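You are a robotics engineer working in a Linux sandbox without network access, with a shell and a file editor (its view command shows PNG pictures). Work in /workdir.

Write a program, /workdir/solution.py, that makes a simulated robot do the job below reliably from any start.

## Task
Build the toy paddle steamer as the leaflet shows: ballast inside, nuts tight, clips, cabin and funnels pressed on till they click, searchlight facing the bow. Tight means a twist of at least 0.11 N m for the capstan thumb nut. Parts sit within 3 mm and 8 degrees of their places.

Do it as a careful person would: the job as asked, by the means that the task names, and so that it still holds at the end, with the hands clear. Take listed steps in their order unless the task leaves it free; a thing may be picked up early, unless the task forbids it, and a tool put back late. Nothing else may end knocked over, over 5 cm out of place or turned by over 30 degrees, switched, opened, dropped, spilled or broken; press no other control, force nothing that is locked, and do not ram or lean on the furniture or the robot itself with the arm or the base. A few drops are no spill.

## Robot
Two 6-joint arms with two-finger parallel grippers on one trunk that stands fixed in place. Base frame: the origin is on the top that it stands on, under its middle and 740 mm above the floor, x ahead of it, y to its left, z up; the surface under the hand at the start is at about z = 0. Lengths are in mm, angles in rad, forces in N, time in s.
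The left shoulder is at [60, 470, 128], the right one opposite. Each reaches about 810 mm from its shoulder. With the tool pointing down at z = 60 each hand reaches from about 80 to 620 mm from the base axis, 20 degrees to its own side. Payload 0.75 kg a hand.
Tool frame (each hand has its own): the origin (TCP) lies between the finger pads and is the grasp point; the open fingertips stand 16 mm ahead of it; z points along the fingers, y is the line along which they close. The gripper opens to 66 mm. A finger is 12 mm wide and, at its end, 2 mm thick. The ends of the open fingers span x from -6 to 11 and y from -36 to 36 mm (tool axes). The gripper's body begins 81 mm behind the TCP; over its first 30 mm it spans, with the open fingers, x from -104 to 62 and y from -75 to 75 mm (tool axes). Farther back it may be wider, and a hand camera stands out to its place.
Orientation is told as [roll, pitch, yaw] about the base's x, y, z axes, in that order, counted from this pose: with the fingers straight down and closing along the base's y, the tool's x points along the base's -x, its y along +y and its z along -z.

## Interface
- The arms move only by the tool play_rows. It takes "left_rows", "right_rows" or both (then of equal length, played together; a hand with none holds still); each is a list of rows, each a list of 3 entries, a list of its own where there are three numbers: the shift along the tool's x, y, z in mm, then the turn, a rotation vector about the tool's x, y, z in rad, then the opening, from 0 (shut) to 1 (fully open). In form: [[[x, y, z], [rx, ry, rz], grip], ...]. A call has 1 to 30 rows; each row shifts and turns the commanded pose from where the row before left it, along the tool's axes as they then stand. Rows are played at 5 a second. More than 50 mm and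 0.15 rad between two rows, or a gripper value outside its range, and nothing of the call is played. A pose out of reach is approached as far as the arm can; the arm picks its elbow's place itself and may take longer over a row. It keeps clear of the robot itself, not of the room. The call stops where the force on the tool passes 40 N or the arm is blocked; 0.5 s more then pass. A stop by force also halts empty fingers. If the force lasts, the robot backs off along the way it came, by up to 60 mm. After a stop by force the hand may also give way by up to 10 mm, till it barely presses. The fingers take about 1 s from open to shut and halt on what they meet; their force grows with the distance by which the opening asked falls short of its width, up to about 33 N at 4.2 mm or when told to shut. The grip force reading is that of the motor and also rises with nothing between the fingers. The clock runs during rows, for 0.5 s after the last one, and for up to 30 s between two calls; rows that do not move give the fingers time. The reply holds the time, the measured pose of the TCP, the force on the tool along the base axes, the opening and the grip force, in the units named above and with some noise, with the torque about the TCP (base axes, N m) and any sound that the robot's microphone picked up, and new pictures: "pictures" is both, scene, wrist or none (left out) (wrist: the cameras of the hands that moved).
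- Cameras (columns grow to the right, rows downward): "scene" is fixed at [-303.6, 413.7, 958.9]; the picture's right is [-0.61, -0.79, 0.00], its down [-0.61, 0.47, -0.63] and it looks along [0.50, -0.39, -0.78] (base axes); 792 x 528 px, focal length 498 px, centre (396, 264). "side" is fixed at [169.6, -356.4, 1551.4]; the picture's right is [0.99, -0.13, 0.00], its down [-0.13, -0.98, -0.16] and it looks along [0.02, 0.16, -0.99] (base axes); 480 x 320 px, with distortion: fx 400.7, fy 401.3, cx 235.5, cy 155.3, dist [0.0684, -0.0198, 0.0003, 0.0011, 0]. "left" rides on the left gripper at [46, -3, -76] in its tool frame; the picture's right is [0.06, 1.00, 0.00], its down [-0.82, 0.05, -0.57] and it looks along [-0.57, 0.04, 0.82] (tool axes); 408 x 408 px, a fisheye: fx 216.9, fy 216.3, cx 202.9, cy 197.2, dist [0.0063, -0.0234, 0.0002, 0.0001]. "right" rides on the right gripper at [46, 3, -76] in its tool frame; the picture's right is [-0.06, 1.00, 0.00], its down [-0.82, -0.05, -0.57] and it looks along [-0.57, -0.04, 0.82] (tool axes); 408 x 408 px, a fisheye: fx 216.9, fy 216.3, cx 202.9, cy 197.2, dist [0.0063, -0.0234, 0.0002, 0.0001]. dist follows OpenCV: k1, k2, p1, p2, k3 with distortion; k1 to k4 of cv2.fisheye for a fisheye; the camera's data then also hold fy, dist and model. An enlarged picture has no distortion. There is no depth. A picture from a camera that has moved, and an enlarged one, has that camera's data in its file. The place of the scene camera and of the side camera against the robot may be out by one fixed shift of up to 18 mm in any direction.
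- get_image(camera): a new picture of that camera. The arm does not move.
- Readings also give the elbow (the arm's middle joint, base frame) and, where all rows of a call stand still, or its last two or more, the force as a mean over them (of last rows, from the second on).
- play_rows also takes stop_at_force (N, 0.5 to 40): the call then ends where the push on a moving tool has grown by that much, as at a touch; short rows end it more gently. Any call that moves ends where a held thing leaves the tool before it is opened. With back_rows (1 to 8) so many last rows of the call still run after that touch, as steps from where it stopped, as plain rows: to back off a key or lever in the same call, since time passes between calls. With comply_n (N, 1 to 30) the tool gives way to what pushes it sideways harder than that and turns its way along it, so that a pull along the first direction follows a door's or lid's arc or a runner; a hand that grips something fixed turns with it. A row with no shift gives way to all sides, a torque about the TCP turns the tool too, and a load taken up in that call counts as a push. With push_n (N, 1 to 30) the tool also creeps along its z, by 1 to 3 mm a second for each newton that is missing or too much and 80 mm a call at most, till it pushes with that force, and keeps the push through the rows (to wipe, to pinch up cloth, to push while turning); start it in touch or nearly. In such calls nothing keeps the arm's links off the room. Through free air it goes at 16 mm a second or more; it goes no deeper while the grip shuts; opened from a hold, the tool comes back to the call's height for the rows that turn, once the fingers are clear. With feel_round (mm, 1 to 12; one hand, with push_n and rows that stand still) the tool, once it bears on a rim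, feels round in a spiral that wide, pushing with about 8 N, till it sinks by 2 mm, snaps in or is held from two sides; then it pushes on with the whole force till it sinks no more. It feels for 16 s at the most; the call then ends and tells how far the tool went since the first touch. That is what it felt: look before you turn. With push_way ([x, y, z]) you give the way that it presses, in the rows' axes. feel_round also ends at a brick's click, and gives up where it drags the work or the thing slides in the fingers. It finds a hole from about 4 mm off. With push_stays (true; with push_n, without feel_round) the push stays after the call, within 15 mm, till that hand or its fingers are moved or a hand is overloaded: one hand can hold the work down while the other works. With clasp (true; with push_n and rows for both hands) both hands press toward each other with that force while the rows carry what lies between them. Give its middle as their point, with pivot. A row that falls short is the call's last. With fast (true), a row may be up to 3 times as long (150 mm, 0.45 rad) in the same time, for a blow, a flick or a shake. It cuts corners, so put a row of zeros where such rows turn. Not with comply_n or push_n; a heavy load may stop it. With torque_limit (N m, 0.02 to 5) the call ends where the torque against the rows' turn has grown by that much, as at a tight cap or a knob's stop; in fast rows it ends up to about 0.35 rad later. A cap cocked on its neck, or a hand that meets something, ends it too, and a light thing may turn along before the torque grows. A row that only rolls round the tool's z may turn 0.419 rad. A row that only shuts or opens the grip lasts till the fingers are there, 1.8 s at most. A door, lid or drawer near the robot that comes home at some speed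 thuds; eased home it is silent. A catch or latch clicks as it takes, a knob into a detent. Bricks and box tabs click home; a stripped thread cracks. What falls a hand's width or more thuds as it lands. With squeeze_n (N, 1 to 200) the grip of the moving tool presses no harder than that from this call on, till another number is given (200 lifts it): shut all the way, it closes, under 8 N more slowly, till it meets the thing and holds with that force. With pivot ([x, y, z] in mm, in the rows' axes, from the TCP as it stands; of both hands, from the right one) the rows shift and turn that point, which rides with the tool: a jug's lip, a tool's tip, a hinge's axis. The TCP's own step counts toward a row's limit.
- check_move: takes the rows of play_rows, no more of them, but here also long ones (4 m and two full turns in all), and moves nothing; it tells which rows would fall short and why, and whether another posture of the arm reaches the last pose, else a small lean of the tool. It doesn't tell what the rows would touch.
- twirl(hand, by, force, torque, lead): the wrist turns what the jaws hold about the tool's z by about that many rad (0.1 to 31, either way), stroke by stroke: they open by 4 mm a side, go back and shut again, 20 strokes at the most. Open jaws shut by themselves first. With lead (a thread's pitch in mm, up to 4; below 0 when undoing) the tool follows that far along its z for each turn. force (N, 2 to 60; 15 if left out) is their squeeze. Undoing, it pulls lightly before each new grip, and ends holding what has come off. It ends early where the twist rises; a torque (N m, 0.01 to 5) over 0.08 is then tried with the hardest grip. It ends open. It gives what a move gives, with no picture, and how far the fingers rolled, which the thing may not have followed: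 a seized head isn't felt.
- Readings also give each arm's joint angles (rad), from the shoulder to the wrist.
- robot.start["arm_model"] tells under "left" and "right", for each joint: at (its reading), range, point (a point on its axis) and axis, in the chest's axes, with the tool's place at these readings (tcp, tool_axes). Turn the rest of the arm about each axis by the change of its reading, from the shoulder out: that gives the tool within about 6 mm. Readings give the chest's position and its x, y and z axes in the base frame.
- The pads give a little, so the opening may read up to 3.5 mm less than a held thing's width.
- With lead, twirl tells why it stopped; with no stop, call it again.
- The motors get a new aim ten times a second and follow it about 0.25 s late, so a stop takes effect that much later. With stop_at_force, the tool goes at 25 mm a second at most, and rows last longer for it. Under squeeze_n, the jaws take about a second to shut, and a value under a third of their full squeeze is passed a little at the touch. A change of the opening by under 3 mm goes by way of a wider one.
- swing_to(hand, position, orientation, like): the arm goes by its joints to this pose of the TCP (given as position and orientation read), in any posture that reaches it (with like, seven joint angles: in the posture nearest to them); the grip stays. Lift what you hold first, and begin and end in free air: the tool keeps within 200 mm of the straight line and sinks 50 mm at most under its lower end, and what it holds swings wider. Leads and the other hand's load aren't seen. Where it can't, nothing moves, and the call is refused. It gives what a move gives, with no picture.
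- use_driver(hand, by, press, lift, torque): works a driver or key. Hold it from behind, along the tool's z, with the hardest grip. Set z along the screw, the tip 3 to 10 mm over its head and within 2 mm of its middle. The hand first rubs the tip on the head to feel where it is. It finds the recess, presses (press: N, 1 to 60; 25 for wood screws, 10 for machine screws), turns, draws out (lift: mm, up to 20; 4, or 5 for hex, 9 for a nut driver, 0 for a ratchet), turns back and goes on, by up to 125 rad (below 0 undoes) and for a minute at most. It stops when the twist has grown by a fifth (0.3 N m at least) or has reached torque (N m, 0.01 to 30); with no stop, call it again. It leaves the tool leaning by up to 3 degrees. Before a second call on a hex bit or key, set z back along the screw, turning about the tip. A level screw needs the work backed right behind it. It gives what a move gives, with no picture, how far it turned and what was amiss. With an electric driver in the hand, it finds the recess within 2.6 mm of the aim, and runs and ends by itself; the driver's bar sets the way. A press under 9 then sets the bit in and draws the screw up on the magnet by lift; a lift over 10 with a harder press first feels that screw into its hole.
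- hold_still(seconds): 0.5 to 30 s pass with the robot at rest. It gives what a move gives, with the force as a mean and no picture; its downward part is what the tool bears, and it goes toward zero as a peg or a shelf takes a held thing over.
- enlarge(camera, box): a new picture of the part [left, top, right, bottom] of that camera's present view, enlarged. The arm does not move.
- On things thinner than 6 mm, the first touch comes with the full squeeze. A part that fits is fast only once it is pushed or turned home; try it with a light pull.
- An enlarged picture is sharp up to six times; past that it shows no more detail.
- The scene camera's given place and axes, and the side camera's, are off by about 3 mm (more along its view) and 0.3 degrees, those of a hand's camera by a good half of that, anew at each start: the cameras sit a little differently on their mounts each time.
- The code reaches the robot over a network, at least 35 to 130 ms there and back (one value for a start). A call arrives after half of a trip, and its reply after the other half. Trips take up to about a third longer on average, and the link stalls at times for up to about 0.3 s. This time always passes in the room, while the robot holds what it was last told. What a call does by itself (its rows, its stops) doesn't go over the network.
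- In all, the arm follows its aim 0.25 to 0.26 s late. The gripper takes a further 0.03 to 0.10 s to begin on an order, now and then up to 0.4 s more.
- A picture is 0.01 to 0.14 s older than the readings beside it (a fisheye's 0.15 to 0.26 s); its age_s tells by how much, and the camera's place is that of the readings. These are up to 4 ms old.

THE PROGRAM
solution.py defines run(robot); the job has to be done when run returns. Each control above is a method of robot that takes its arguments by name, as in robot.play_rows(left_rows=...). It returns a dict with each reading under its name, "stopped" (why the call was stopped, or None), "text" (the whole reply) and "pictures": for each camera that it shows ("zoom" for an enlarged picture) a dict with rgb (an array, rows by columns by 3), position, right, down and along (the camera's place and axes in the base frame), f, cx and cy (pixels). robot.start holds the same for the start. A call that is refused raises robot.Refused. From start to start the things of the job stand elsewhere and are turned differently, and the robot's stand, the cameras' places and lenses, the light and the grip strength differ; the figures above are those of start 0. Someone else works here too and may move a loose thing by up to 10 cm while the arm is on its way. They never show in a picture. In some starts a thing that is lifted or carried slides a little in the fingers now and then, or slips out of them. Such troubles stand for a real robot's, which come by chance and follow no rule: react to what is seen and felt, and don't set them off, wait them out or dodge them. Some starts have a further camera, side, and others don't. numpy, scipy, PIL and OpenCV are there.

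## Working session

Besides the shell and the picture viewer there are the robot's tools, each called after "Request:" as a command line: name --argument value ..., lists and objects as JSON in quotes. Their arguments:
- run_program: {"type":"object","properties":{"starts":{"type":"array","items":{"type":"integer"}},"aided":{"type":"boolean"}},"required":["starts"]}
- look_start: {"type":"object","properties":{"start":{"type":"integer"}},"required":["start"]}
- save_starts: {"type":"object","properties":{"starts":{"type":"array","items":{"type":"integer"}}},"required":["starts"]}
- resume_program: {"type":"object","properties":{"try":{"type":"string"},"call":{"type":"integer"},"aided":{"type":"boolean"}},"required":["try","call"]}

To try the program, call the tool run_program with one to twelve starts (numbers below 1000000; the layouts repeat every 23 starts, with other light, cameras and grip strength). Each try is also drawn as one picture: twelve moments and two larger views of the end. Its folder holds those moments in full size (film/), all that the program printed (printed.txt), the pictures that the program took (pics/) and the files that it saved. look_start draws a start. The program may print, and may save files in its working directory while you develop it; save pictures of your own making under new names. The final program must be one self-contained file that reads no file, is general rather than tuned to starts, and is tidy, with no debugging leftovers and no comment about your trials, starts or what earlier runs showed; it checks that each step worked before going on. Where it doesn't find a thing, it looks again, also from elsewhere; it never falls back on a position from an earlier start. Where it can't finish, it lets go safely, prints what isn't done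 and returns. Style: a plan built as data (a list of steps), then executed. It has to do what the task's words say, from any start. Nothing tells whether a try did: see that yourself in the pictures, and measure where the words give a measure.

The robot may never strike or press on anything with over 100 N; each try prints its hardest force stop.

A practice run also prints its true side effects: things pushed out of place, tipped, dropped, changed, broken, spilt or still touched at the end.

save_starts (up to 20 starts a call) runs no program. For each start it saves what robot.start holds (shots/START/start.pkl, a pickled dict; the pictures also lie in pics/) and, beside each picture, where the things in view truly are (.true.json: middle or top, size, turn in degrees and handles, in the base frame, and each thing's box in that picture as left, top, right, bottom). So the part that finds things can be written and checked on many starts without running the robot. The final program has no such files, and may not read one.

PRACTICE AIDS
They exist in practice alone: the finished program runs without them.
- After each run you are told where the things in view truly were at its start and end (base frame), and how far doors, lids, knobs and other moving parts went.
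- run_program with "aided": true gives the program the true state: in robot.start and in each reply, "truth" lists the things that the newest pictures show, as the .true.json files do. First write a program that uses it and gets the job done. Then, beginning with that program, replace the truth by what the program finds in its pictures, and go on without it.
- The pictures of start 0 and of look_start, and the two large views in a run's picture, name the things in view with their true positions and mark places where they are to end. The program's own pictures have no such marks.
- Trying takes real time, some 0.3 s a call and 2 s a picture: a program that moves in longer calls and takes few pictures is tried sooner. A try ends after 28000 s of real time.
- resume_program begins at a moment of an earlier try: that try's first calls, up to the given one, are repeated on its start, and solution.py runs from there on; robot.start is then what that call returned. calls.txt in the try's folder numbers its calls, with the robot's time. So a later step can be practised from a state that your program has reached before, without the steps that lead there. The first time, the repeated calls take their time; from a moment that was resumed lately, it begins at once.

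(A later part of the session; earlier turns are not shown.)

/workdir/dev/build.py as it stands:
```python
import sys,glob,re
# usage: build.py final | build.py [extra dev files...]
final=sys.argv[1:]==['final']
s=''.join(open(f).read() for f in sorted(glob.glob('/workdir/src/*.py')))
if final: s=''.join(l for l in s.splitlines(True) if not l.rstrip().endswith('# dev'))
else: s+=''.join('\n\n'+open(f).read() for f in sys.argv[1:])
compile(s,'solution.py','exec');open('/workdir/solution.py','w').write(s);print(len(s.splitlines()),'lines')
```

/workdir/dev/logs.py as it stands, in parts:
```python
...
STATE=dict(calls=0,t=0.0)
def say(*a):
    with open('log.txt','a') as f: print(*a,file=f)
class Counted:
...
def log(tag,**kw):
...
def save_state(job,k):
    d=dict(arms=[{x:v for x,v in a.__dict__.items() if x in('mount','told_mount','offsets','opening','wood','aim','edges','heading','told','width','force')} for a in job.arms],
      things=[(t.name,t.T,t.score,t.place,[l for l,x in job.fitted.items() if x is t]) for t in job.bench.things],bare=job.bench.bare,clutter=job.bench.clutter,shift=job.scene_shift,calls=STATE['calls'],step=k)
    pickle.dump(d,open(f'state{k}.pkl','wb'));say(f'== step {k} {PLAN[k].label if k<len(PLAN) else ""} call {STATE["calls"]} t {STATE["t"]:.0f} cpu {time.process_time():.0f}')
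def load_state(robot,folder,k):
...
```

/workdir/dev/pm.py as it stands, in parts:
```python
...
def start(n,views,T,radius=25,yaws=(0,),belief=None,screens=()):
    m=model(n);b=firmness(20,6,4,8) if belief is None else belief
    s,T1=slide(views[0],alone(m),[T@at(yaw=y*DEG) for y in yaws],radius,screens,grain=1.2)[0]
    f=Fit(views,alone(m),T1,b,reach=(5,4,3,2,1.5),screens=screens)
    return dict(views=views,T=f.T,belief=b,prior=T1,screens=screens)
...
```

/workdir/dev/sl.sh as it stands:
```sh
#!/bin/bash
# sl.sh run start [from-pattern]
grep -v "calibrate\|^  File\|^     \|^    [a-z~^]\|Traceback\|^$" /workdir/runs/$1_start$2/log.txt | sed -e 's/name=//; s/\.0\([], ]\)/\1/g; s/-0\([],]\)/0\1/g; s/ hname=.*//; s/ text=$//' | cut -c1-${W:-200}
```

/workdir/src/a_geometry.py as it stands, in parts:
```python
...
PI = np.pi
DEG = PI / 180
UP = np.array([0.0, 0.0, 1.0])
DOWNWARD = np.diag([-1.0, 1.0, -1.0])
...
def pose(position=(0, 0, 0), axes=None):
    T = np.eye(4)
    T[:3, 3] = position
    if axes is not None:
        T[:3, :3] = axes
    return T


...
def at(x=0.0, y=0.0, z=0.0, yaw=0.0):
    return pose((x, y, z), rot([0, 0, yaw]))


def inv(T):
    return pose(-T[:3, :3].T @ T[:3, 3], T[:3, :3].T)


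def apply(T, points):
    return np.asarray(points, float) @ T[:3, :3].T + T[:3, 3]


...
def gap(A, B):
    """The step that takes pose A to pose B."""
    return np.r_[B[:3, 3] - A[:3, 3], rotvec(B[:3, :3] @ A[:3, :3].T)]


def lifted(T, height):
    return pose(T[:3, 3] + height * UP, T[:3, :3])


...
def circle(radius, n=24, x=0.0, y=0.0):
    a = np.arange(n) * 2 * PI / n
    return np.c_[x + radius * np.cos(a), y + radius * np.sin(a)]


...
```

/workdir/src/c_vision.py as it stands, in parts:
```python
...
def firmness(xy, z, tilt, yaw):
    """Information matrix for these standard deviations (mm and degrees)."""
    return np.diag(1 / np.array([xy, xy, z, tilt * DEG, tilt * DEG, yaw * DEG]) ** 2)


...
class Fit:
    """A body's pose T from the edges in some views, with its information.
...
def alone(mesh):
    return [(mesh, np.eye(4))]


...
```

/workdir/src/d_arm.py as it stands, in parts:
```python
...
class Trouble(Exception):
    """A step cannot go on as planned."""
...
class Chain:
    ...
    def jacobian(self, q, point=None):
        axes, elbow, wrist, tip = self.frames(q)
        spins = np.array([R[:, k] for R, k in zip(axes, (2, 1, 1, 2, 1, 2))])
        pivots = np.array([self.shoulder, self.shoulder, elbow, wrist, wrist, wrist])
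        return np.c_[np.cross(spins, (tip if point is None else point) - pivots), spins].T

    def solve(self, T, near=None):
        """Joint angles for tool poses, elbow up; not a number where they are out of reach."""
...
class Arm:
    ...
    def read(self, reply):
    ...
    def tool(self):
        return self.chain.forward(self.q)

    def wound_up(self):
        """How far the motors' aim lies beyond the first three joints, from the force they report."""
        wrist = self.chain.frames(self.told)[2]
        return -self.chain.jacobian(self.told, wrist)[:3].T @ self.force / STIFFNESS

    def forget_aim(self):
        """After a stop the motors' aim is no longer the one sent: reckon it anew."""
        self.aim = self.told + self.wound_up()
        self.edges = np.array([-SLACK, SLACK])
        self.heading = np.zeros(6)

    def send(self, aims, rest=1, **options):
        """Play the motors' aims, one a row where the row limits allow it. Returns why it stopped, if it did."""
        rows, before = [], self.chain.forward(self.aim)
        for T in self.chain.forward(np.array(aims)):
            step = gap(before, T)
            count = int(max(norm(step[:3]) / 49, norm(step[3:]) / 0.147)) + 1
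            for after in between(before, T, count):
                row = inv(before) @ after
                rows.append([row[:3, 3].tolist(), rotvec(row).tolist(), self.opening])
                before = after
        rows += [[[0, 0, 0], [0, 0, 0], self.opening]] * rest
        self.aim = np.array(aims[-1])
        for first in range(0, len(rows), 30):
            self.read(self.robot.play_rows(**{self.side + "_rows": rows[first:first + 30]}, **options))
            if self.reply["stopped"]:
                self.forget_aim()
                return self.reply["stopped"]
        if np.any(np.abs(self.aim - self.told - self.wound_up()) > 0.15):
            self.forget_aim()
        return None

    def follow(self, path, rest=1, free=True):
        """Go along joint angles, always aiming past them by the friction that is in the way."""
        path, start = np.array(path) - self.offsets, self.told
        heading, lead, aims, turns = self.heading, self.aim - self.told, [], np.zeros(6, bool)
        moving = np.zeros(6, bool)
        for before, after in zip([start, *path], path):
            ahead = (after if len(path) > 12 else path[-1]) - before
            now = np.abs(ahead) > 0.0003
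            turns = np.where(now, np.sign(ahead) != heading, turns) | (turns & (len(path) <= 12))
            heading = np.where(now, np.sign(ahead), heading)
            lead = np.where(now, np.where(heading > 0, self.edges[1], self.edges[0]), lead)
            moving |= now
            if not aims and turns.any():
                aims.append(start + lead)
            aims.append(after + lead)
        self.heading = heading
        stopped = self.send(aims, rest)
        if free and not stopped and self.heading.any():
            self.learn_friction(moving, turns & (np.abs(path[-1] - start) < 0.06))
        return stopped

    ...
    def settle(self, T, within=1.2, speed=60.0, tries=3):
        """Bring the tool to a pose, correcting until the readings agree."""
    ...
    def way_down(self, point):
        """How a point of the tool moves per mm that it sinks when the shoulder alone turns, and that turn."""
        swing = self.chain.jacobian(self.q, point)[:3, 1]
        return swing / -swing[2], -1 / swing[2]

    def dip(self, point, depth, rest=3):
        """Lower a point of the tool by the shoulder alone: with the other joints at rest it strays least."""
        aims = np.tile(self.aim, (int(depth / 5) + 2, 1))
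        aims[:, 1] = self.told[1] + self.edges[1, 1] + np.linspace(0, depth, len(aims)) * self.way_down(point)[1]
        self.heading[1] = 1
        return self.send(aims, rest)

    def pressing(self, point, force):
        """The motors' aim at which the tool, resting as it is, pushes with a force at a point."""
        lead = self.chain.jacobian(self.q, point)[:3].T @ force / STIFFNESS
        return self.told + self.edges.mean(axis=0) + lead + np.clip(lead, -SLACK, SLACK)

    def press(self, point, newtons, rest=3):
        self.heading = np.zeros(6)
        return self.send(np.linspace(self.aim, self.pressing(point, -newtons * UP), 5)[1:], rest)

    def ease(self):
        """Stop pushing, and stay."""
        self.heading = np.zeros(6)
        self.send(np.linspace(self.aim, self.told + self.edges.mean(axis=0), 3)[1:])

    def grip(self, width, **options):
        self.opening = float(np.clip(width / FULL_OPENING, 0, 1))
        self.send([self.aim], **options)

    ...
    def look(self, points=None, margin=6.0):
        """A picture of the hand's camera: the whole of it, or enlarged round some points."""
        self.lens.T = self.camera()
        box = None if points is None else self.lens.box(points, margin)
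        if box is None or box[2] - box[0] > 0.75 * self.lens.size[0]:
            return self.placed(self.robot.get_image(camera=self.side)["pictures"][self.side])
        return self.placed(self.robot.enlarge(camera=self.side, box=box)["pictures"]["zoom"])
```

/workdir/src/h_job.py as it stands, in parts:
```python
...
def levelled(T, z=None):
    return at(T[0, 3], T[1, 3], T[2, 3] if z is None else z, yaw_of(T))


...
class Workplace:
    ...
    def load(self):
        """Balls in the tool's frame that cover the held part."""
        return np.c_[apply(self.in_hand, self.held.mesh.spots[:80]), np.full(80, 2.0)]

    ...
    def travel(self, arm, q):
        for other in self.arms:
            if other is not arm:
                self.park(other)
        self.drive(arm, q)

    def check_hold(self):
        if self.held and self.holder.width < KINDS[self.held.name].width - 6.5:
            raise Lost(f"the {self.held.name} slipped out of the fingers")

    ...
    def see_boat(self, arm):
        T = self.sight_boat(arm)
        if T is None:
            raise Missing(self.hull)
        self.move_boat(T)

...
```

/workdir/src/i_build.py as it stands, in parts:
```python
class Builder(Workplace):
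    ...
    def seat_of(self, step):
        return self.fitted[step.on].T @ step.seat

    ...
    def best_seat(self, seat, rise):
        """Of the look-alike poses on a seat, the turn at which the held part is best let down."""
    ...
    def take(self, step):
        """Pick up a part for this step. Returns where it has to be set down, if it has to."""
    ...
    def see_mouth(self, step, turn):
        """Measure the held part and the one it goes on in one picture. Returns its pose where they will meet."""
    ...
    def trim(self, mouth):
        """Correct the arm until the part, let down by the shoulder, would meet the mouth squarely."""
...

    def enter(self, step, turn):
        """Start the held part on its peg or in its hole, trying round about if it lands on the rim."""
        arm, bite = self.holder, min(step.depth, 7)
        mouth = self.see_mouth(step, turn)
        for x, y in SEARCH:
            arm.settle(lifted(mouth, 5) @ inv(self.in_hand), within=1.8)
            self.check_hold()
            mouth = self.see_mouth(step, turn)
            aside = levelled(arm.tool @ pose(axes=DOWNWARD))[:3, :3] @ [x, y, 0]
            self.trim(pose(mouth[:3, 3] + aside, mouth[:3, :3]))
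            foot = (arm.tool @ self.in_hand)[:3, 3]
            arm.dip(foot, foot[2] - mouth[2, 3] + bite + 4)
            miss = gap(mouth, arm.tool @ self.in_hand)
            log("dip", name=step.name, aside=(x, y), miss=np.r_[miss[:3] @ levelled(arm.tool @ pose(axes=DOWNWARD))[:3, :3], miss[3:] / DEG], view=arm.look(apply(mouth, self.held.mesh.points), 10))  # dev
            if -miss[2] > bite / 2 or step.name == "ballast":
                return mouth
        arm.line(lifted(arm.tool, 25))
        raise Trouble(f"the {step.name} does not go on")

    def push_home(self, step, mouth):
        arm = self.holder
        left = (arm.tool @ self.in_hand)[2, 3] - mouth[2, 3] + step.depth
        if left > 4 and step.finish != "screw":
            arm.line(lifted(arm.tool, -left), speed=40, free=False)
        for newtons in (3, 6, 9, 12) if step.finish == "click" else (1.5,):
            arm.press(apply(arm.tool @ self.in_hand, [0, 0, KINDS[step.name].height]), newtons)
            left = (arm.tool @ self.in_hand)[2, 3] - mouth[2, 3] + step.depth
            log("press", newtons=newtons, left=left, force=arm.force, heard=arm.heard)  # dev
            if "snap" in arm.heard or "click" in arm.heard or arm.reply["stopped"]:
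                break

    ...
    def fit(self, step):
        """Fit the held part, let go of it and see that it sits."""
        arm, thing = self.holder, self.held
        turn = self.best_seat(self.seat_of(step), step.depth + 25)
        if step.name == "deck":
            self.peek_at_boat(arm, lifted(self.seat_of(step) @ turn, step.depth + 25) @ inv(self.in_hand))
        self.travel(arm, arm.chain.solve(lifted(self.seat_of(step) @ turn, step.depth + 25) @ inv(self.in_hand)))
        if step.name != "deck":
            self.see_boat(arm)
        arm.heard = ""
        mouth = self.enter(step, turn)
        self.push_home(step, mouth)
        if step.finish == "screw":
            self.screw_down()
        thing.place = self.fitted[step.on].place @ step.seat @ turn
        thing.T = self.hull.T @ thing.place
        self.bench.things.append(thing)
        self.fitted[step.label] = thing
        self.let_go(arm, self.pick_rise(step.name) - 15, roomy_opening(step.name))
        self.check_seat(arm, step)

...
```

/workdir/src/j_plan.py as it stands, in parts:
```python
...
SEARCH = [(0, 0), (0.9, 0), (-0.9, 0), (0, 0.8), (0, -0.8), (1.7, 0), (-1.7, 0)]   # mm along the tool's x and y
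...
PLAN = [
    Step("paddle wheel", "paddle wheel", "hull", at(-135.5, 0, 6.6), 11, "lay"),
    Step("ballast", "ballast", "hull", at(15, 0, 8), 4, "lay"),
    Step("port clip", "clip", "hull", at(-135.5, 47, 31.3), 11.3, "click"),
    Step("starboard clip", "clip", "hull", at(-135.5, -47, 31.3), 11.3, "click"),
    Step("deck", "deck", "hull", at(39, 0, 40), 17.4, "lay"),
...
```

View /workdir/pics/m.png

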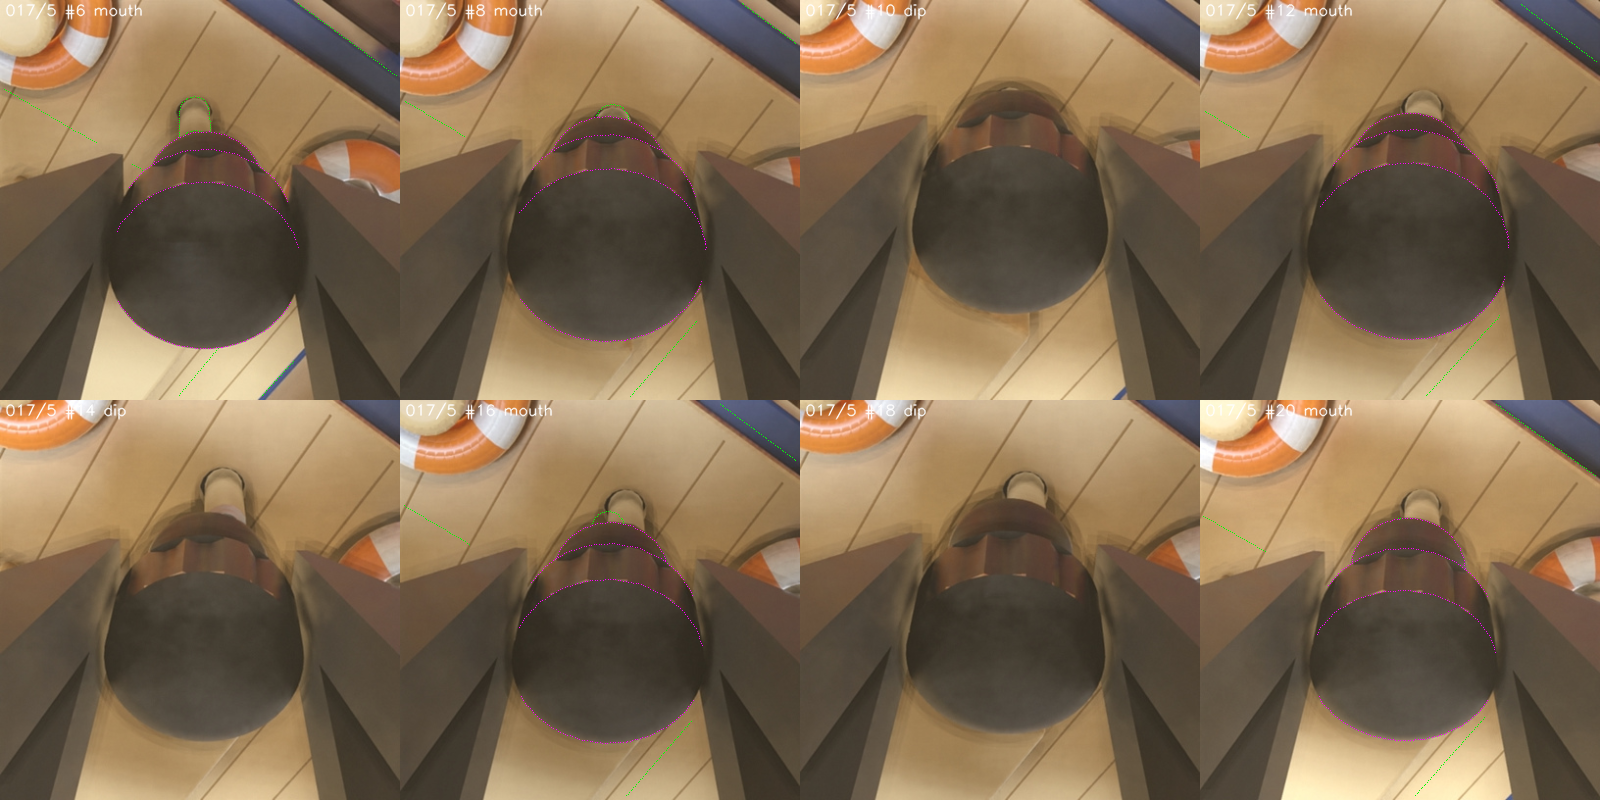

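```bash
cd /workdir; python3 - <<'E'
import re
p='src/d_arm.py';s=open(p).read()
old=s[s.index("    def dip(self"):s.index("    def pressing(")]
new='''    def dip(self, point, depth, rest=3):
        """Lower or raise a point of the tool by the shoulder alone: with the other joints at rest it strays least."""
        aims = np.tile(self.aim, (int(abs(depth) / 5) + 2, 1))
        aims[:, 1] = self.told[1] + self.edges[int(depth > 0), 1] + np.linspace(0, depth, len(aims)) * self.way_down(point)[1]
        self.heading[1] = np.sign(depth)
        return self.send(aims, rest)

    def wiggle(self, point, angle):
        """Turn to and fro about the upright through a point, so that a part bearing on a rim can slide in."""
        turn = np.linalg.solve(self.chain.jacobian(self.q, point), np.r_[0, 0, 0, angle * UP])
        self.heading = np.zeros(6)
        return self.send([self.aim + share * turn for share in (0.5, 1, 1, 0, -1, -1, 0, 0.6, 0, -0.3, 0)], rest=3)

'''
s=s.replace(old,new);open(p,'w').write(s)
p='src/i_build.py';s=open(p).read()
old=s[s.index("    def enter(self"):s.index("    def push_home(")]
new='''    def enter(self, step, turn):
        """Start the held part on its peg or in its hole, trying round about if it lands on the rim."""
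        arm, bite = self.holder, min(step.depth, 7)
        for x, y in SEARCH:
            if step.name != "deck":
                self.see_boat(arm)
            mouth = self.see_mouth(step, turn)
            arm.settle(lifted(mouth, 5) @ inv(self.in_hand), within=1.8)
            self.check_hold()
            mouth = self.see_mouth(step, turn)
            aside = levelled(arm.tool @ pose(axes=DOWNWARD))[:3, :3] @ [x, y, 0]
            self.trim(pose(mouth[:3, 3] + aside, mouth[:3, :3]))
            foot = (arm.tool @ self.in_hand)[:3, 3]
            for action in (lambda: arm.dip(foot, foot[2] - mouth[2, 3] + bite + 4),
                           lambda: arm.wiggle(mouth[:3, 3], 2.5 / self.held.mesh.radius),
                           lambda: arm.press(mouth[:3, 3], 2.0) or arm.wiggle(mouth[:3, 3], 2.5 / self.held.mesh.radius)):
                action()
                miss = gap(mouth, arm.tool @ self.in_hand)
                log("dip", name=step.name, aside=(x, y), miss=np.r_[miss[:3] @ levelled(arm.tool @ pose(axes=DOWNWARD))[:3, :3], miss[3:] / DEG], view=arm.look(apply(mouth, self.held.mesh.points), 10))  # dev
                if -miss[2] > bite / 2 or step.name == "ballast":
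                    return mouth
            arm.ease()
            arm.dip(mouth[:3, 3], -20)
        raise Trouble(f"the {step.name} does not go on")

'''
s=s.replace(old,new)
s=s.replace('''        if step.name != "deck":
            self.see_boat(arm)
        arm.heard = ""''','''        arm.heard = ""''')
open(p,'w').write(s)
E
python3 dev/build.py dev/logs.py dev/run16.py
```

```text
2074 lines
```

Request:
resume_program --try "014_start5" --call 277 --aided true

```text
start 5: the program ran to its end; ended at 646 s after 119 calls; force stops 0; side effects: none; picture: runs/018_start5/film.png
truly, at the start (base frame, mm): toy boat hull middle [325.0, -25.0, 29.0], turned -90.0 degrees; ballast weight middle [337.0, 271.0, 12.0], turned -88.0 degrees; paddle wheel middle [48.0, 215.0, 29.0], turned -88.0 degrees; boat deck middle [425.0, 330.0, 15.0], turned -88.0 degrees; life ring middle [250.0, -267.0, 15.0], turned -90.0 degrees; life ring middle [250.0, -331.0, 15.0], turned -90.0 degrees; wheelhouse middle [466.0, -120.0, 14.0], turned -164.0 degrees; wheelhouse roof middle [626.0, -360.0, 11.0], turned 108.0 degrees; searchlight middle [288.0, -435.0, 20.0], turned 83.0 degrees; funnel crown middle [361.0, -528.0, 7.0], turned -90.0 degrees; funnel crown middle [462.0, -63.0, 7.0], turned -66.0 degrees; mast middle [390.0, -459.0, 56.0], turned -90.0 degrees; lookout basket middle [638.0, -267.0, 7.0], turned -85.0 degrees; pennant middle [268.0, -544.0, 9.0], turned -163.0 degrees; bearing clip middle [430.0, 81.0, 8.0], turned -21.0 degrees; bearing clip middle [189.0, 50.0, 8.0], turned 112.0 degrees
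truly, at the end (base frame, mm): toy boat hull middle [316.0, -25.0, 29.0], turned -89.0 degrees; paddle wheel middle [313.0, 109.0, 36.0], turned -89.0 degrees; boat deck middle [316.0, -64.0, 51.0], turned -89.0 degrees; life ring middle [349.0, 46.0, 48.0], turned -47.0 degrees; life ring middle [279.0, 45.0, 48.0], turned -11.0 degrees; wheelhouse middle [466.0, -120.0, 14.0], turned -164.0 degrees; wheelhouse roof middle [626.0, -360.0, 11.0], turned 108.0 degrees; searchlight middle [288.0, -435.0, 20.0], turned 83.0 degrees; funnel crown middle [361.0, -528.0, 7.0], turned -90.0 degrees; funnel crown middle [462.0, -63.0, 7.0], turned -66.0 degrees; mast middle [390.0, -459.0, 56.0], turned -90.0 degrees; lookout basket middle [638.0, -267.0, 7.0], turned -85.0 degrees; pennant middle [268.0, -544.0, 9.0], turned -163.0 degrees; bearing clip middle [360.0, 111.0, 40.0], turned 91.0 degrees; bearing clip middle [266.0, 109.0, 40.0], turned -88.0 degrees; capstan thumb nut middle [234.0, 132.0, 14.0], turned 23.0 degrees
cpu 2 mem 167
```

```bash
cd /workdir; grep -v "held\|mouth\|boat sup" runs/018_start5/log.txt | tail -n +5 | cut -c1-190 | head -90
```

```text
#10 t489 c303 trim tries=6 miss=[-0.32,-0.13,0.0,-0.13,-0.4,0.15] above=4.78
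#11 t491 c305 dip name=nut aside=[0,0] miss=[-1.07,0.06,-5.78,1.49,1.26,0.14]
#12 t493 c306 press newtons=1.5 left=7.62 force=[3.12,-5.89,13.47] heard=
start c306 q6=0.05 lag=6 [316.   46.2  80.5] M 0.05 w 22.5 
[('hull', [321.0, -21.0, 29.0], -90.0)]
78.9/6/15 78.6/6/12 78.5/4/11 78.4/5/9 78.2/3/13 78.0/3/12
[('hull', [321.0, -20.0, 29.0], -90.0)]
back c319 q6=-2.70 lag=-1 [316.8  47.3  77.7] M -0.04 w 33.0 
#13 t516 c320 nut name=nut at=[315.34,47.36,50.33] support=0.98
settled c323 q6=-2.70 lag=-4 [314.5  47.7  80. ] M -0.04 w 33.0 
grip c324 q6=-2.70 lag=-4 [314.4  47.8  80.3] M -0.02 w 23.2 
press c325 q6=-2.70 lag=0 [314.2  47.8  80.1] M -0.01 w 23.2 
high c337 q6=2.09 lag=4 [313.2  48.1  79.3] M 0.1 w 22.9 
[('hull', [319.0, -19.0, 29.0], -90.0)]
80.0/2/7 79.9/5/9 79.8/5/9 79.8/3/6 79.7/4/8 79.7/4/3 79.8/4/12 79.8/7/12 79.8/4/7 79.9/3/6 79.3/5/8 79.3/10/4 79.0/3/0
[('hull', [319.0, -19.0, 29.0], -90.0)]
back c344 q6=-2.70 lag=-4 [313.5  47.3  81.4] M 0.0 w 32.9 
#14 t557 c345 nut name=nut at=[312.98,48.59,49.61] support=0.98
settled c347 q6=-2.70 lag=3 [312.7  48.5  78.5] M 0.07 w 32.9 
grip c348 q6=-2.70 lag=4 [312.7  49.   78.4] M 0.0 w 22.9 
press c349 q6=-2.70 lag=2 [312.5  48.9  77.9] M -0.02 w 22.8 
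77.9/2/2 77.9/4/1 77.8/3/5 77.7/5/7 77.7/2/4 77.6/7/2 77.6/8/7 77.5/6/5 77.5/3/4 77.5/2/5 77.4/2/5 77.4/2/1 76.5/4/5
[('hull', [318.0, -18.0, 29.0], -89.0)]
back c367 q6=-2.70 lag=-5 [312.6  47.5  77.2] M -0.03 w 32.7 
#15 t597 c368 nut name=nut at=[312.49,46.17,54.47] support=0.86
settled c371 q6=-2.70 lag=-3 [312.1  46.   83.7] M -0.02 w 32.7 
grip c372 q6=-2.70 lag=2 [312.1  44.6  84. ] M -0.03 w 22.9 
press c373 q6=-2.70 lag=-1 [312.2  44.6  84. ] M 0.02 w 22.9 
83.9/4/3 83.0/7/3 82.6/8/6 82.3/5/9 82.1/5/3 81.9/0/1 82.0/6/4 82.0/4/-1 82.0/1/2 82.0/4/4 81.8/6/-0 81.8/3/7 81.8/7/1
[('hull', [314.0, -20.0, 29.0], -88.0)]
back c391 q6=-2.69 lag=-6 [312.5  44.2  82.7] M -0.05 w 32.5 
#16 t638 c392 nut name=nut at=[310.96,38.69,65.23] support=0.7
settled c395 q6=-2.70 lag=0 [310.4  39.8  94.8] M 0.04 w 32.5 
grip c396 q6=-2.70 lag=-4 [310.5  39.7  95.5] M -0.04 w 0.0 
```

```bash
cd /workdir; python3 dev/lg.py 018_start5 13 14 15 16 w=1600
```

```text
(no output)
```

View /workdir/pics/m.png

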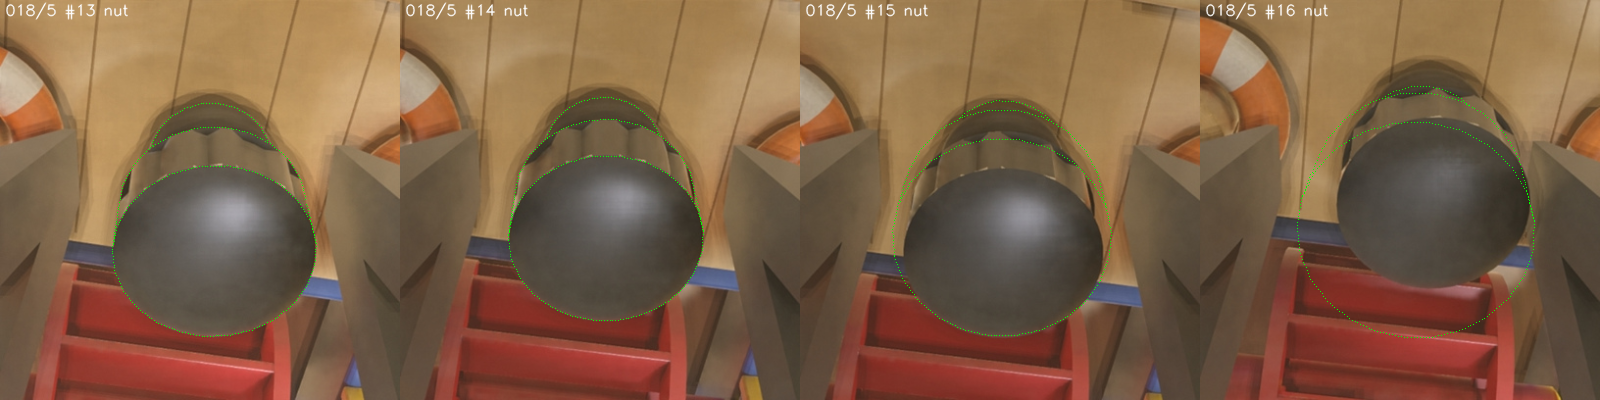

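```bash
cd /workdir; python3 - <<'E'
p='src/d_arm.py';s=open(p).read()
old=s[s.index("        rows += [[[0, 0, 0], [0, 0, 0], self.opening]] * rest"):s.index("    def follow(")]
new='''        return self.play(rows, aims[-1], rest, **options)

    def roll(self, angle, pace=0.41, rest=2, **options):
        """Turn the last joint alone, by at most the pace a row."""
        count = int(abs(angle) / pace) + 1
        self.heading[5] = np.sign(angle)
        rows = [[[0, 0, 0], [0, 0, angle / count], self.opening]] * count
        return self.play(rows, self.aim + angle * np.eye(6)[5], rest, **options)

    def play(self, rows, aim, rest, **options):
        rows, self.aim = rows + [[[0, 0, 0], [0, 0, 0], self.opening]] * rest, np.array(aim)
        for first in range(0, len(rows), 30):
            self.read(self.robot.play_rows(**{self.side + "_rows": rows[first:first + 30]}, **options))
            if self.reply["stopped"]:
                self.forget_aim()
                return self.reply["stopped"]
        if np.any(np.abs(self.aim - self.told - self.wound_up()) > 0.15):
            self.forget_aim()
        return None

'''
s=s.replace(old,new);open(p,'w').write(s)
E
cat > dev/run16.py <<'E'
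@guarded
def run(robot):
    pickle.dump(pickle.load(open('/workdir/runs/014_start5/start.pkl','rb')),open('start.pkl','wb'))
    job=load_state(Counted(robot),'/workdir/runs/014_start5',7);step=PLAN[7]
    job.take(step);arm=job.holder;thing=job.held
    turn=job.best_seat(job.seat_of(step),step.depth+25)
    job.travel(arm,arm.chain.solve(lifted(job.seat_of(step)@turn,step.depth+25)@inv(job.in_hand)))
    mouth=job.enter(step,turn);job.push_home(step,mouth)
    def truth():
        r=job.robot.get_image(camera=arm.side)
        return [(t['name'][-4:],t['centre'],t['yaw']) for t in r['truth'] if ('capstan' in t['name'] and t['centre'][2]>40) or 'hull' in t['name']]
    def note(tag): say(tag,f"c{STATE['calls']} q6={arm.told[5]:.2f} lag={(arm.aim[5]-arm.told[5])*1000:.0f}",arm.tool[:3,3].round(1),'M',arm.reply[arm.side+'_wrist_torque'][2],'w',arm.width,arm.heard)
    note('start');say(truth())
    squeeze=6;arm.grip(0,squeeze_n=squeeze);high=0;z=50.7
    for stroke in range(12):
        line=[];q0=arm.aim[5];save_state(job,100+stroke)
        if z>46: arm.roll(2.7-arm.aim[5]);note('rolled')
        while arm.aim[5]<2.4:
            arm.roll(.3);M=arm.reply[arm.side+'_wrist_torque'][2];lag=(arm.aim[5]-arm.told[5])*1000
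            line.append(f'{M*100:.0f}/{lag:.0f}')
            if abs(M)>.11 or high:
                high+=1;note('high');say(truth())
                if high%3==0:
                    squeeze+=4;say('squeeze',squeeze);arm.grip(0,squeeze_n=squeeze)
                    if squeeze>22: say(*line);return
        say(*line,truth());z=max(z-(arm.aim[5]-q0)/2/PI,44)
        arm.ease();arm.grip(33);arm.roll(-2.7-arm.aim[5])
        thing.T=at(*arm.tool[:2,3],z)
        view=arm.look(apply(thing.T,thing.mesh.points),10)
        fit=max((Fit([view],alone(thing.mesh),thing.T@at(x,y),firmness(3,.4,.3,10),screens=view.fingers,reach=(2,1.2,.8,.5)) for x,y in np.r_[[[0,0]],circle(2,6)]),key=lambda f:f.support)
        log('nut',view=view,name='nut',T=fit.T,at=fit.T[:3,3],z=z,support=fit.support,tool_at=arm.tool[:3,3])
        arm.settle(pose(np.r_[fit.T[:2,3],z+29.7],arm.tool[:3,:3]),within=1.0)
        arm.grip(0);note('grip')
        if arm.width<15: return
        arm.dip(arm.tool[:3,3],1.0,rest=1)
E
python3 dev/build.py dev/logs.py dev/run16.py
```

```text
2085 lines
```

Request:
resume_program --try "014_start5" --call 277 --aided true

```text
start 5: the program ran to its end; ended at 713 s after 201 calls; force stops 0; side effects: boat capstan is still touched; picture: runs/019_start5/film.png
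truly, at the start (base frame, mm): toy boat hull middle [325.0, -25.0, 29.0], turned -90.0 degrees; ballast weight middle [337.0, 271.0, 12.0], turned -88.0 degrees; paddle wheel middle [48.0, 215.0, 29.0], turned -88.0 degrees; boat deck middle [425.0, 330.0, 15.0], turned -88.0 degrees; life ring middle [250.0, -267.0, 15.0], turned -90.0 degrees; life ring middle [250.0, -331.0, 15.0], turned -90.0 degrees; wheelhouse middle [466.0, -120.0, 14.0], turned -164.0 degrees; wheelhouse roof middle [626.0, -360.0, 11.0], turned 108.0 degrees; searchlight middle [288.0, -435.0, 20.0], turned 83.0 degrees; funnel crown middle [361.0, -528.0, 7.0], turned -90.0 degrees; funnel crown middle [462.0, -63.0, 7.0], turned -66.0 degrees; mast middle [390.0, -459.0, 56.0], turned -90.0 degrees; lookout basket middle [638.0, -267.0, 7.0], turned -85.0 degrees; pennant middle [268.0, -544.0, 9.0], turned -163.0 degrees; bearing clip middle [430.0, 81.0, 8.0], turned -21.0 degrees; bearing clip middle [189.0, 50.0, 8.0], turned 112.0 degrees
truly, at the end (base frame, mm): toy boat hull middle [272.0, 94.0, 29.0], turned 156.0 degrees; paddle wheel middle [395.0, 39.0, 36.0], turned 156.0 degrees; boat deck middle [237.0, 110.0, 51.0], turned 156.0 degrees; life ring middle [322.0, 33.0, 48.0], turned 139.0 degrees; life ring middle [351.0, 97.0, 48.0], turned -126.0 degrees; wheelhouse middle [466.0, -120.0, 14.0], turned -164.0 degrees; wheelhouse roof middle [626.0, -360.0, 11.0], turned 108.0 degrees; searchlight middle [288.0, -435.0, 20.0], turned 83.0 degrees; funnel crown middle [361.0, -528.0, 7.0], turned -90.0 degrees; funnel crown middle [462.0, -63.0, 7.0], turned -66.0 degrees; mast middle [390.0, -459.0, 56.0], turned -90.0 degrees; lookout basket middle [638.0, -267.0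, 7.0], turned -85.0 degrees; pennant middle [268.0, -544.0, 9.0], turned -163.0 degrees; bearing clip middle [376.0, -4.0, 40.0], turned -25.0 degrees; bearing clip middle [415.0, 82.0, 40.0], turned 156.0 degrees; capstan thumb nut middle [252.0, 174.0, 15.0], turned 40.0 degrees
cpu 4 mem 167
```

```bash
cd /workdir; d=$(ls -d runs/* | tail -1); echo $d; grep -v "held\|mouth\|boat sup" $d/log.txt | tail -n +5 | cut -c1-220 | head -100
```

```text
runs/019_start5
#9 t486 c300 trim tries=5 miss=[-0.08,0.19,0.0,0.43,-0.4,0.23] above=7.05
#10 t488 c302 dip name=nut aside=[0,0] miss=[-0.76,0.05,-5.79,0.96,1.21,-0.06]
#11 t490 c303 press newtons=1.5 left=7.61 force=[2.64,-3.48,9.03] heard=
start c303 q6=0.06 lag=1 [316.6  45.4  79.2] M 0.04 w 22.6 
[('hull', [321.0, -21.0, 29.0], -90.0)]
== step 100  call 305 t 491 cpu 2
rolled c306 q6=2.69 lag=13 [315.7  46.   77.1] M 0.05 w 23.3 
[('hull', [321.0, -21.0, 29.0], -90.0)]
#12 t500 c311 nut name=nut at=[316.18,46.36,50.21] z=50.28 support=0.98 tool_at=[315.87,45.65,77.38]
grip c315 q6=-2.70 lag=1 [316.4  47.3  77.4] M 0.02 w 23.0 
== step 101  call 316 t 507 cpu 2
rolled c317 q6=2.69 lag=10 [316.6  47.5  76. ] M 0.02 w 23.1 
[('hull', [322.0, -20.0, 29.0], -91.0)]
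#13 t517 c322 nut name=nut at=[317.8,47.17,49.32] z=49.42 support=0.98 tool_at=[316.96,46.85,76.72]
grip c326 q6=-2.70 lag=1 [318.   47.6  79.4] M -0.03 w 23.1 
== step 102  call 327 t 525 cpu 2
rolled c328 q6=2.69 lag=12 [318.1  46.6  78.6] M 0.03 w 23.1 
[('hull', [322.0, -20.0, 29.0], -91.0)]
#14 t535 c333 nut name=nut at=[317.79,47.2,48.66] z=48.56 support=0.97 tool_at=[317.37,45.68,79.65]
grip c337 q6=-2.70 lag=5 [317.8  49.   78.3] M -0.01 w 23.3 
== step 103  call 338 t 543 cpu 3
rolled c339 q6=2.69 lag=14 [317.2  50.5  74.3] M 0.06 w 22.8 
[('hull', [323.0, -18.0, 29.0], -92.0)]
#15 t553 c344 nut name=nut at=[319.72,49.18,47.86] z=47.7 support=0.97 tool_at=[317.28,50.75,74.72]
grip c347 q6=-2.70 lag=9 [320.4  49.4  77.5] M 0.04 w 23.0 
== step 104  call 348 t 559 cpu 3
rolled c349 q6=2.69 lag=12 [321.6  49.7  75.8] M 0.08 w 22.7 
[('hull', [324.0, -17.0, 29.0], -92.0)]
#16 t569 c354 nut name=nut at=[322.14,50.24,46.79] z=46.84 support=0.97 tool_at=[322.15,49.96,77.88]
grip c357 q6=-2.71 lag=8 [323.2  49.9  76.4] M 0.0 w 23.5 
== step 105  call 358 t 575 cpu 3
rolled c359 q6=2.69 lag=10 [325.3  49.8  75.8] M 0.04 w 23.1 
[('hull', [327.0, -17.0, 29.0], -94.0)]
#17 t586 c364 nut name=nut at=[325.89,50.33,46.15] z=45.98 support=0.96 tool_at=[325.53,50.14,76.79]
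grip c366 q6=-2.70 lag=14 [325.8  50.7  75.9] M -0.02 w 23.1 
== step 106  call 367 t 590 cpu 3
4/14 3/17 6/16 4/18 7/16 1/17 3/15 5/19 3/16 -3/10 5/15 0/13 7/11 3/14 7/14 5/12 4/19 [('hull', [328.0, -14.0, 29.0], -94.0)]
#18 t616 c389 nut name=nut at=[327.92,53.57,45.39] z=45.17 support=0.95 tool_at=[326.82,52.93,75.05]
grip c393 q6=-2.71 lag=9 [328.1  53.2  72.3] M 0.01 w 23.0 
== step 107  call 394 t 624 cpu 3
1/8 9/14 4/9 6/11 5/12 4/11 8/9 3/10 5/13 4/13 7/14 4/14 9/10 6/9 6/11 3/5 6/13 [('hull', [324.0, -10.0, 29.0], -93.0)]
#19 t651 c416 nut name=nut at=[325.91,57.88,44.72] z=44.36 support=0.96 tool_at=[328.71,54.7,70.31]
grip c420 q6=-2.70 lag=10 [326.4  57.2  75.9] M -0.01 w 23.2 
== step 108  call 421 t 659 cpu 4
high c434 q6=1.19 lag=18 [327.1  57.5  74.6] M 0.13 w 23.2 
[('hull', [327.0, -8.0, 29.0], -95.0)]
high c436 q6=1.50 lag=11 [327.2  57.5  74.6] M 0.11 w 23.3 
[('hull', [327.0, -8.0, 29.0], -95.0)]
high c438 q6=1.80 lag=15 [327.6  57.8  74.6] M 0.11 w 23.4 
[('hull', [328.0, -8.0, 29.0], -95.0)]
squeeze 10
high c441 q6=2.10 lag=15 [327.6  57.8  74.6] M 0.1 w 22.9 
[('hull', [329.0, -8.0, 29.0], -96.0)]
high c443 q6=2.39 lag=22 [328.6  58.1  74.5] M 0.15 w 22.9 
[('hull', [329.0, -8.0, 29.0], -96.0)]
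10/14 1/13 7/17 6/13 11/13 6/10 11/14 7/15 9/13 5/17 10/13 7/13 13/18 11/11 11/15 10/15 15/22 [('hull', [329.0, -8.0, 29.0], -96.0)]
#20 t687 c449 nut name=nut at=[331.4,58.77,44.8] z=44 support=0.97 tool_at=[329.1,58.8,75.44]
grip c453 q6=-2.69 lag=8 [331.4  59.2  71.8] M 0.0 w 22.9 
== step 109  call 454 t 695 cpu 4
high c455 q6=-2.40 lag=13 [331.8  59.6  71.3] M 0.1 w 22.6 
[('hull', [329.0, -8.0, 29.0], -96.0)]
squeeze 14
high c458 q6=-2.10 lag=17 [331.7  59.6  71.1] M 0.12 w 22.7 
[('hull', [320.0, -6.0, 29.0], -104.0)]
high c460 q6=-1.80 lag=8 [332.3  60.1  69.9] M 0.04 w 21.9 
[('hull', [319.0, -6.0, 29.0], -104.0)]
high c462 q6=-1.51 lag=23 [332.6  60.2  69.8] M 0.21 w 21.8 
[('hull', [309.0, -3.0, 29.0], -112.0)]
squeeze 18
high c465 q6=-1.20 lag=18 [332.   60.   69.5] M 0.22 w 21.4 
[('hull', [293.0, 5.0, 29.0], -126.0)]
high c467 q6=-0.91 lag=22 [331.6  59.9  69.6] M 0.21 w 21.4 
[('hull', [280.0, 19.0, 29.0], -141.0)]
high c469 q6=-0.61 lag=20 [331.7  60.1  69.2] M 0.18 w 21.4 
[('hull', [270.0, 37.0, 29.0], -157.0)]
squeeze 22
high c472 q6=-0.31 lag=20 [331.4  60.1  68.3] M 0.15 w 21.4 
[('hull', [265.0, 57.0, 29.0], -174.0)]
high c474 q6=-0.01 lag=20 [330.7  60.   67.8] M 0.2 w 21.1 
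[('hull', [266.0, 77.0, 29.0], 170.0)]
high c476 q6=0.28 lag=32 [330.4  60.3  67.4] M 0.34 w 20.9 
[('hull', [272.0, 94.0, 29.0], 156.0)]
squeeze 26
10/13 12/17 4/8 21/23 22/18 21/22 18/20 15/20 20/20 34/32
```

```bash
cd /workdir; for s in 0 1 4; do echo "--- $s"; W=170 dev/sl.sh 014 $s | grep -v "^left_\|^right_\|^time_s\|^chest\|joints allow\|^stops" | tail -n 14; done; grep -n calibrate runs/014_start6/log.txt | cut -c1-150
```

```text
--- 0
#103 t419 c247 dip deck aside=[0,0.8] miss=[-1.41,0.82,2.29,0.09,-0.11,-0.09]
#104 t422 c250 held deck support=[0.75,0.75] seen=271 moved=[-0.13,-0.13,-0.08,0,0,0]
#105 t422 c250 mouth hull support=0 seen=0 moved=[0,0,0,0,0,0]
#106 t434 c258 trim tries=6 miss=[-0.12,-0.53,0,0.03,0.23,-0.02] above=3.09
#107 t436 c260 dip deck aside=[0,-0.8] miss=[-0.34,-1.54,2.02,-0.14,-0.23,0.02]
#108 t439 c263 held deck support=[0.75,0.75] seen=264 moved=[0.22,0.23,0.21,-0.01,0,0]
#109 t439 c263 mouth hull support=0 seen=0 moved=[0,0,0,0,0,0]
#110 t450 c271 trim tries=6 miss=[0.66,0.11,0,-0.22,-0.61,0.06] above=1.78
#111 t452 c273 dip deck aside=[1.7,0] miss=[1.59,-1.34,1.98,0.22,0.61,0.06]
#112 t454 c275 held deck support=[0.74,0.74] seen=265 moved=[0.18,-0.18,-0.23,0.01,0,0]
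#113 t454 c275 mouth hull support=0.74 seen=9 moved=[-0.06,-0.97,-0.13,0,0,0]
#114 t457 c277 trim tries=1 miss=[-0.03,-0.01,0,0.67,0.62,0.13] above=9.95
#115 t459 c279 dip deck aside=[-1.7,0] miss=[-1.85,-0.18,2.48,0,-0.5,0.36]
<run_path>.Trouble: the deck does not go on
--- 1
#111 t464 c270 boat support=0.83 seen=279 moved=[-0.59,1.24,-0.23,0.01,-0.02,0.01]
#112 t464 c271 held life ring support=[1.01,1.01] seen=289 moved=[1.05,0.23,0.01,0,0.01,0]
#113 t464 c271 mouth deck support=0.89 seen=211 moved=[-0.05,0.01,-0.07,0.01,0,0]
#114 t468 c274 held life ring support=[1.03,1.03] seen=288 moved=[-0.33,-0.17,0.31,0,0.01,0]
#115 t468 c274 mouth deck support=0.94 seen=203 moved=[0.26,-0.23,-1.11,-0.02,0.01,0]
#116 t479 c282 trim tries=6 miss=[-0.74,-0.2,0,-3.16,0.53,0.18] above=20.26
#117 t481 c284 dip life ring aside=[0,0] miss=[-1.31,0.21,5.26,2.3,0.06,-0.12]
#118 t486 c288 held life ring support=[1.02,1.03] seen=290 moved=[0.09,0.34,0,0.01,0.01,0.01]
#119 t486 c288 mouth deck support=0.89 seen=250 moved=[0.57,-1.07,0.6,0.01,-0.01,0]
#120 t492 c292 trim tries=3 miss=[0.2,-0.08,0,2.21,-1.57,0.08] above=-8.06
#121 t494 c294 dip life ring aside=[0.9,0] miss=[1.65,-1.37,-9.75,-2.52,1.98,0.15]
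#122 t496 c295 press newtons=1.5 left=1.73 force=[-2.82,-4.6,4.79] heard=
#123 t501 c300 boat support=0 seen=0 moved=[0,0,0,0,0,0]
<run_path>.Missing: the hull is not where it was
--- 4
#151 t659 c375 mouth hull support=0 seen=0 moved=[0,0,0,0,0,0]
#152 t670 c383 trim tries=6 miss=[-0.61,-0.13,0,-0.21,0.18,0.24] above=7.73
#153 t672 c385 dip nut aside=[0,0] miss=[-0.98,0.08,-5.53,-1.4,0.82,-0.25]
#154 t674 c386 press newtons=1.5 left=7.87 force=[-0.07,0.82,7.06] heard=
#155 t734 c388 twirl text=time_s: 734.0
fingers rolled: 9.076
strokes: 4 z=82.49
   STOPPED twirl the grip shut on nothing [('right_position', [282.7, -127.1, 89.8]), ('right_force', [1.4, 1.7, 2.3]), ('right_joint angles', [1.005, 0.283, 0, 1.665, -0
#156 t813 c390 twirl text=time_s: 812.7
fingers rolled: 9.425
strokes: 4
stopped: the grip shut on nothing z=91.59
#157 t819 c395 boat support=0.42 seen=396 moved=[6.46,0.53,-2.84,0.03,-0.02,0.02]
<run_path>.Missing: the hull is not where it was
1:#0 t10 c16 calibrate side=left offsets=[3.57,14.41,2.67,10.4,9.45,-23.4] good=1
2:#1 t17 c18 calibrate side=left offsets=[3.57,14.41,2.67,10.4,9.45,-23.4] good=1
3:#2 t23 c20 calibrate side=left offsets=[3.57,14.41,2.67,10.4,9.45,-23.4] good=1
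4:#3 t29 c22 calibrate side=left offsets=[3.57,14.41,2.67,10.4,9.45,-23.4] good=1
5:#4 t34 c24 calibrate side=left offsets=[3.57,14.41,2.67,10.4,9.45,-23.4] good=1
6:#5 t44 c27 calibrate side=left offsets=[3.57,14.41,2.67,10.4,9.45,-23.4] good=1
7:#6 t49 c29 calibrate side=left offsets=[3.57,14.41,2.67,10.4,9.45,-23.4] good=1
8:#7 t54 c31 calibrate side=left offsets=[3.57,14.41,2.67,10.4,9.45,-23.4] good=1
17:    self.calibrate()
19:  File "solution.py", line 1576, in calibrate
```

```bash
cd /workdir; W=150 dev/sl.sh 014 0 | grep -n "step 4" -A16 | cut -c1-150; W=150 dev/sl.sh 014 1 | grep "STOPPED" -B3 | head; python3 dev/lg.py 014_start6 0 1 014_start0 79 80 87 014_start1 115 123 014_start4 157 w=1600
```

```text
79:== step 4 deck call 189 t 336 cpu 25
80-#81 t336 c189 plan deck cost=2.29 lean=10 yaw=180 side=left at=[390.24,262.57,0.34] relay=None
81-#82 t341 c191 locate deck score=0.76 moved=[-1.3,-1.73,4.28,0,0.01,-0.01]
82-#83 t346 c195 close deck score=0.75 moved=[0.45,1.01,-0.13,0,0,0]
83-#84 t353 c199 grip deck width=46.1 miss=[-0.27,-0.08,1.3,0,0,0] shift=[0.01,0.39,0.11,0,0,0]
84-#85 t360 c202 boat support=0.98 seen=112 moved=[1.57,-0.98,-1.11,0.01,0,0]
85-#86 t363 c204 held deck support=[0.74,0.75] seen=264 moved=[-0.64,-0.22,-0.05,0,0,0]
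86-#87 t363 c204 mouth hull support=0 seen=0 moved=[0,0,0,0,0,0]
87-#88 t368 c208 held deck support=[0.75,0.75] seen=263 moved=[-0.13,-0.05,0.22,0,0,0]
88-#89 t368 c208 mouth hull support=0 seen=0 moved=[0,0,0,0,0,0]
89-#90 t374 c212 trim tries=3 miss=[0.23,-0.23,0,-0.03,-0.1,-0.06] above=5.23
90-#91 t376 c214 dip deck aside=[0,0] miss=[1.04,0.76,-3.4,0.89,0.27,-0.25]
91-#92 t380 c217 held deck support=[0.75,0.75] seen=264 moved=[0.09,-0.03,0.01,0,0,0]
92-#93 t380 c217 mouth hull support=0 seen=0 moved=[0,0,0,0,0,0]
93-#94 t391 c225 trim tries=6 miss=[-0.06,-0.73,0,-0.36,-0.14,0.38] above=0.53
94-#95 t393 c227 dip deck aside=[0.9,0] miss=[1.12,0.39,-2.72,0.51,0.43,0.2]
95-#96 t395 c229 held deck support=[0.75,0.75] seen=263 moved=[0.16,0.02,-0.16,0,0,0]
#87 t384 c217 press newtons=3 left=-0.73 force=[3.23,-4.23,8.66] heard=
#88 t386 c218 press newtons=6 left=-2.13 force=[2.37,-1.99,15.93] heard=
#89 t388 c219 press newtons=9 left=-3.63 force=[4.94,-6.45,30.42] heard=
   STOPPED play_rows stopped in row 5 (left hand): the force on the tool passed its limit at 42 N (the readings are from after the stop); the commande
```

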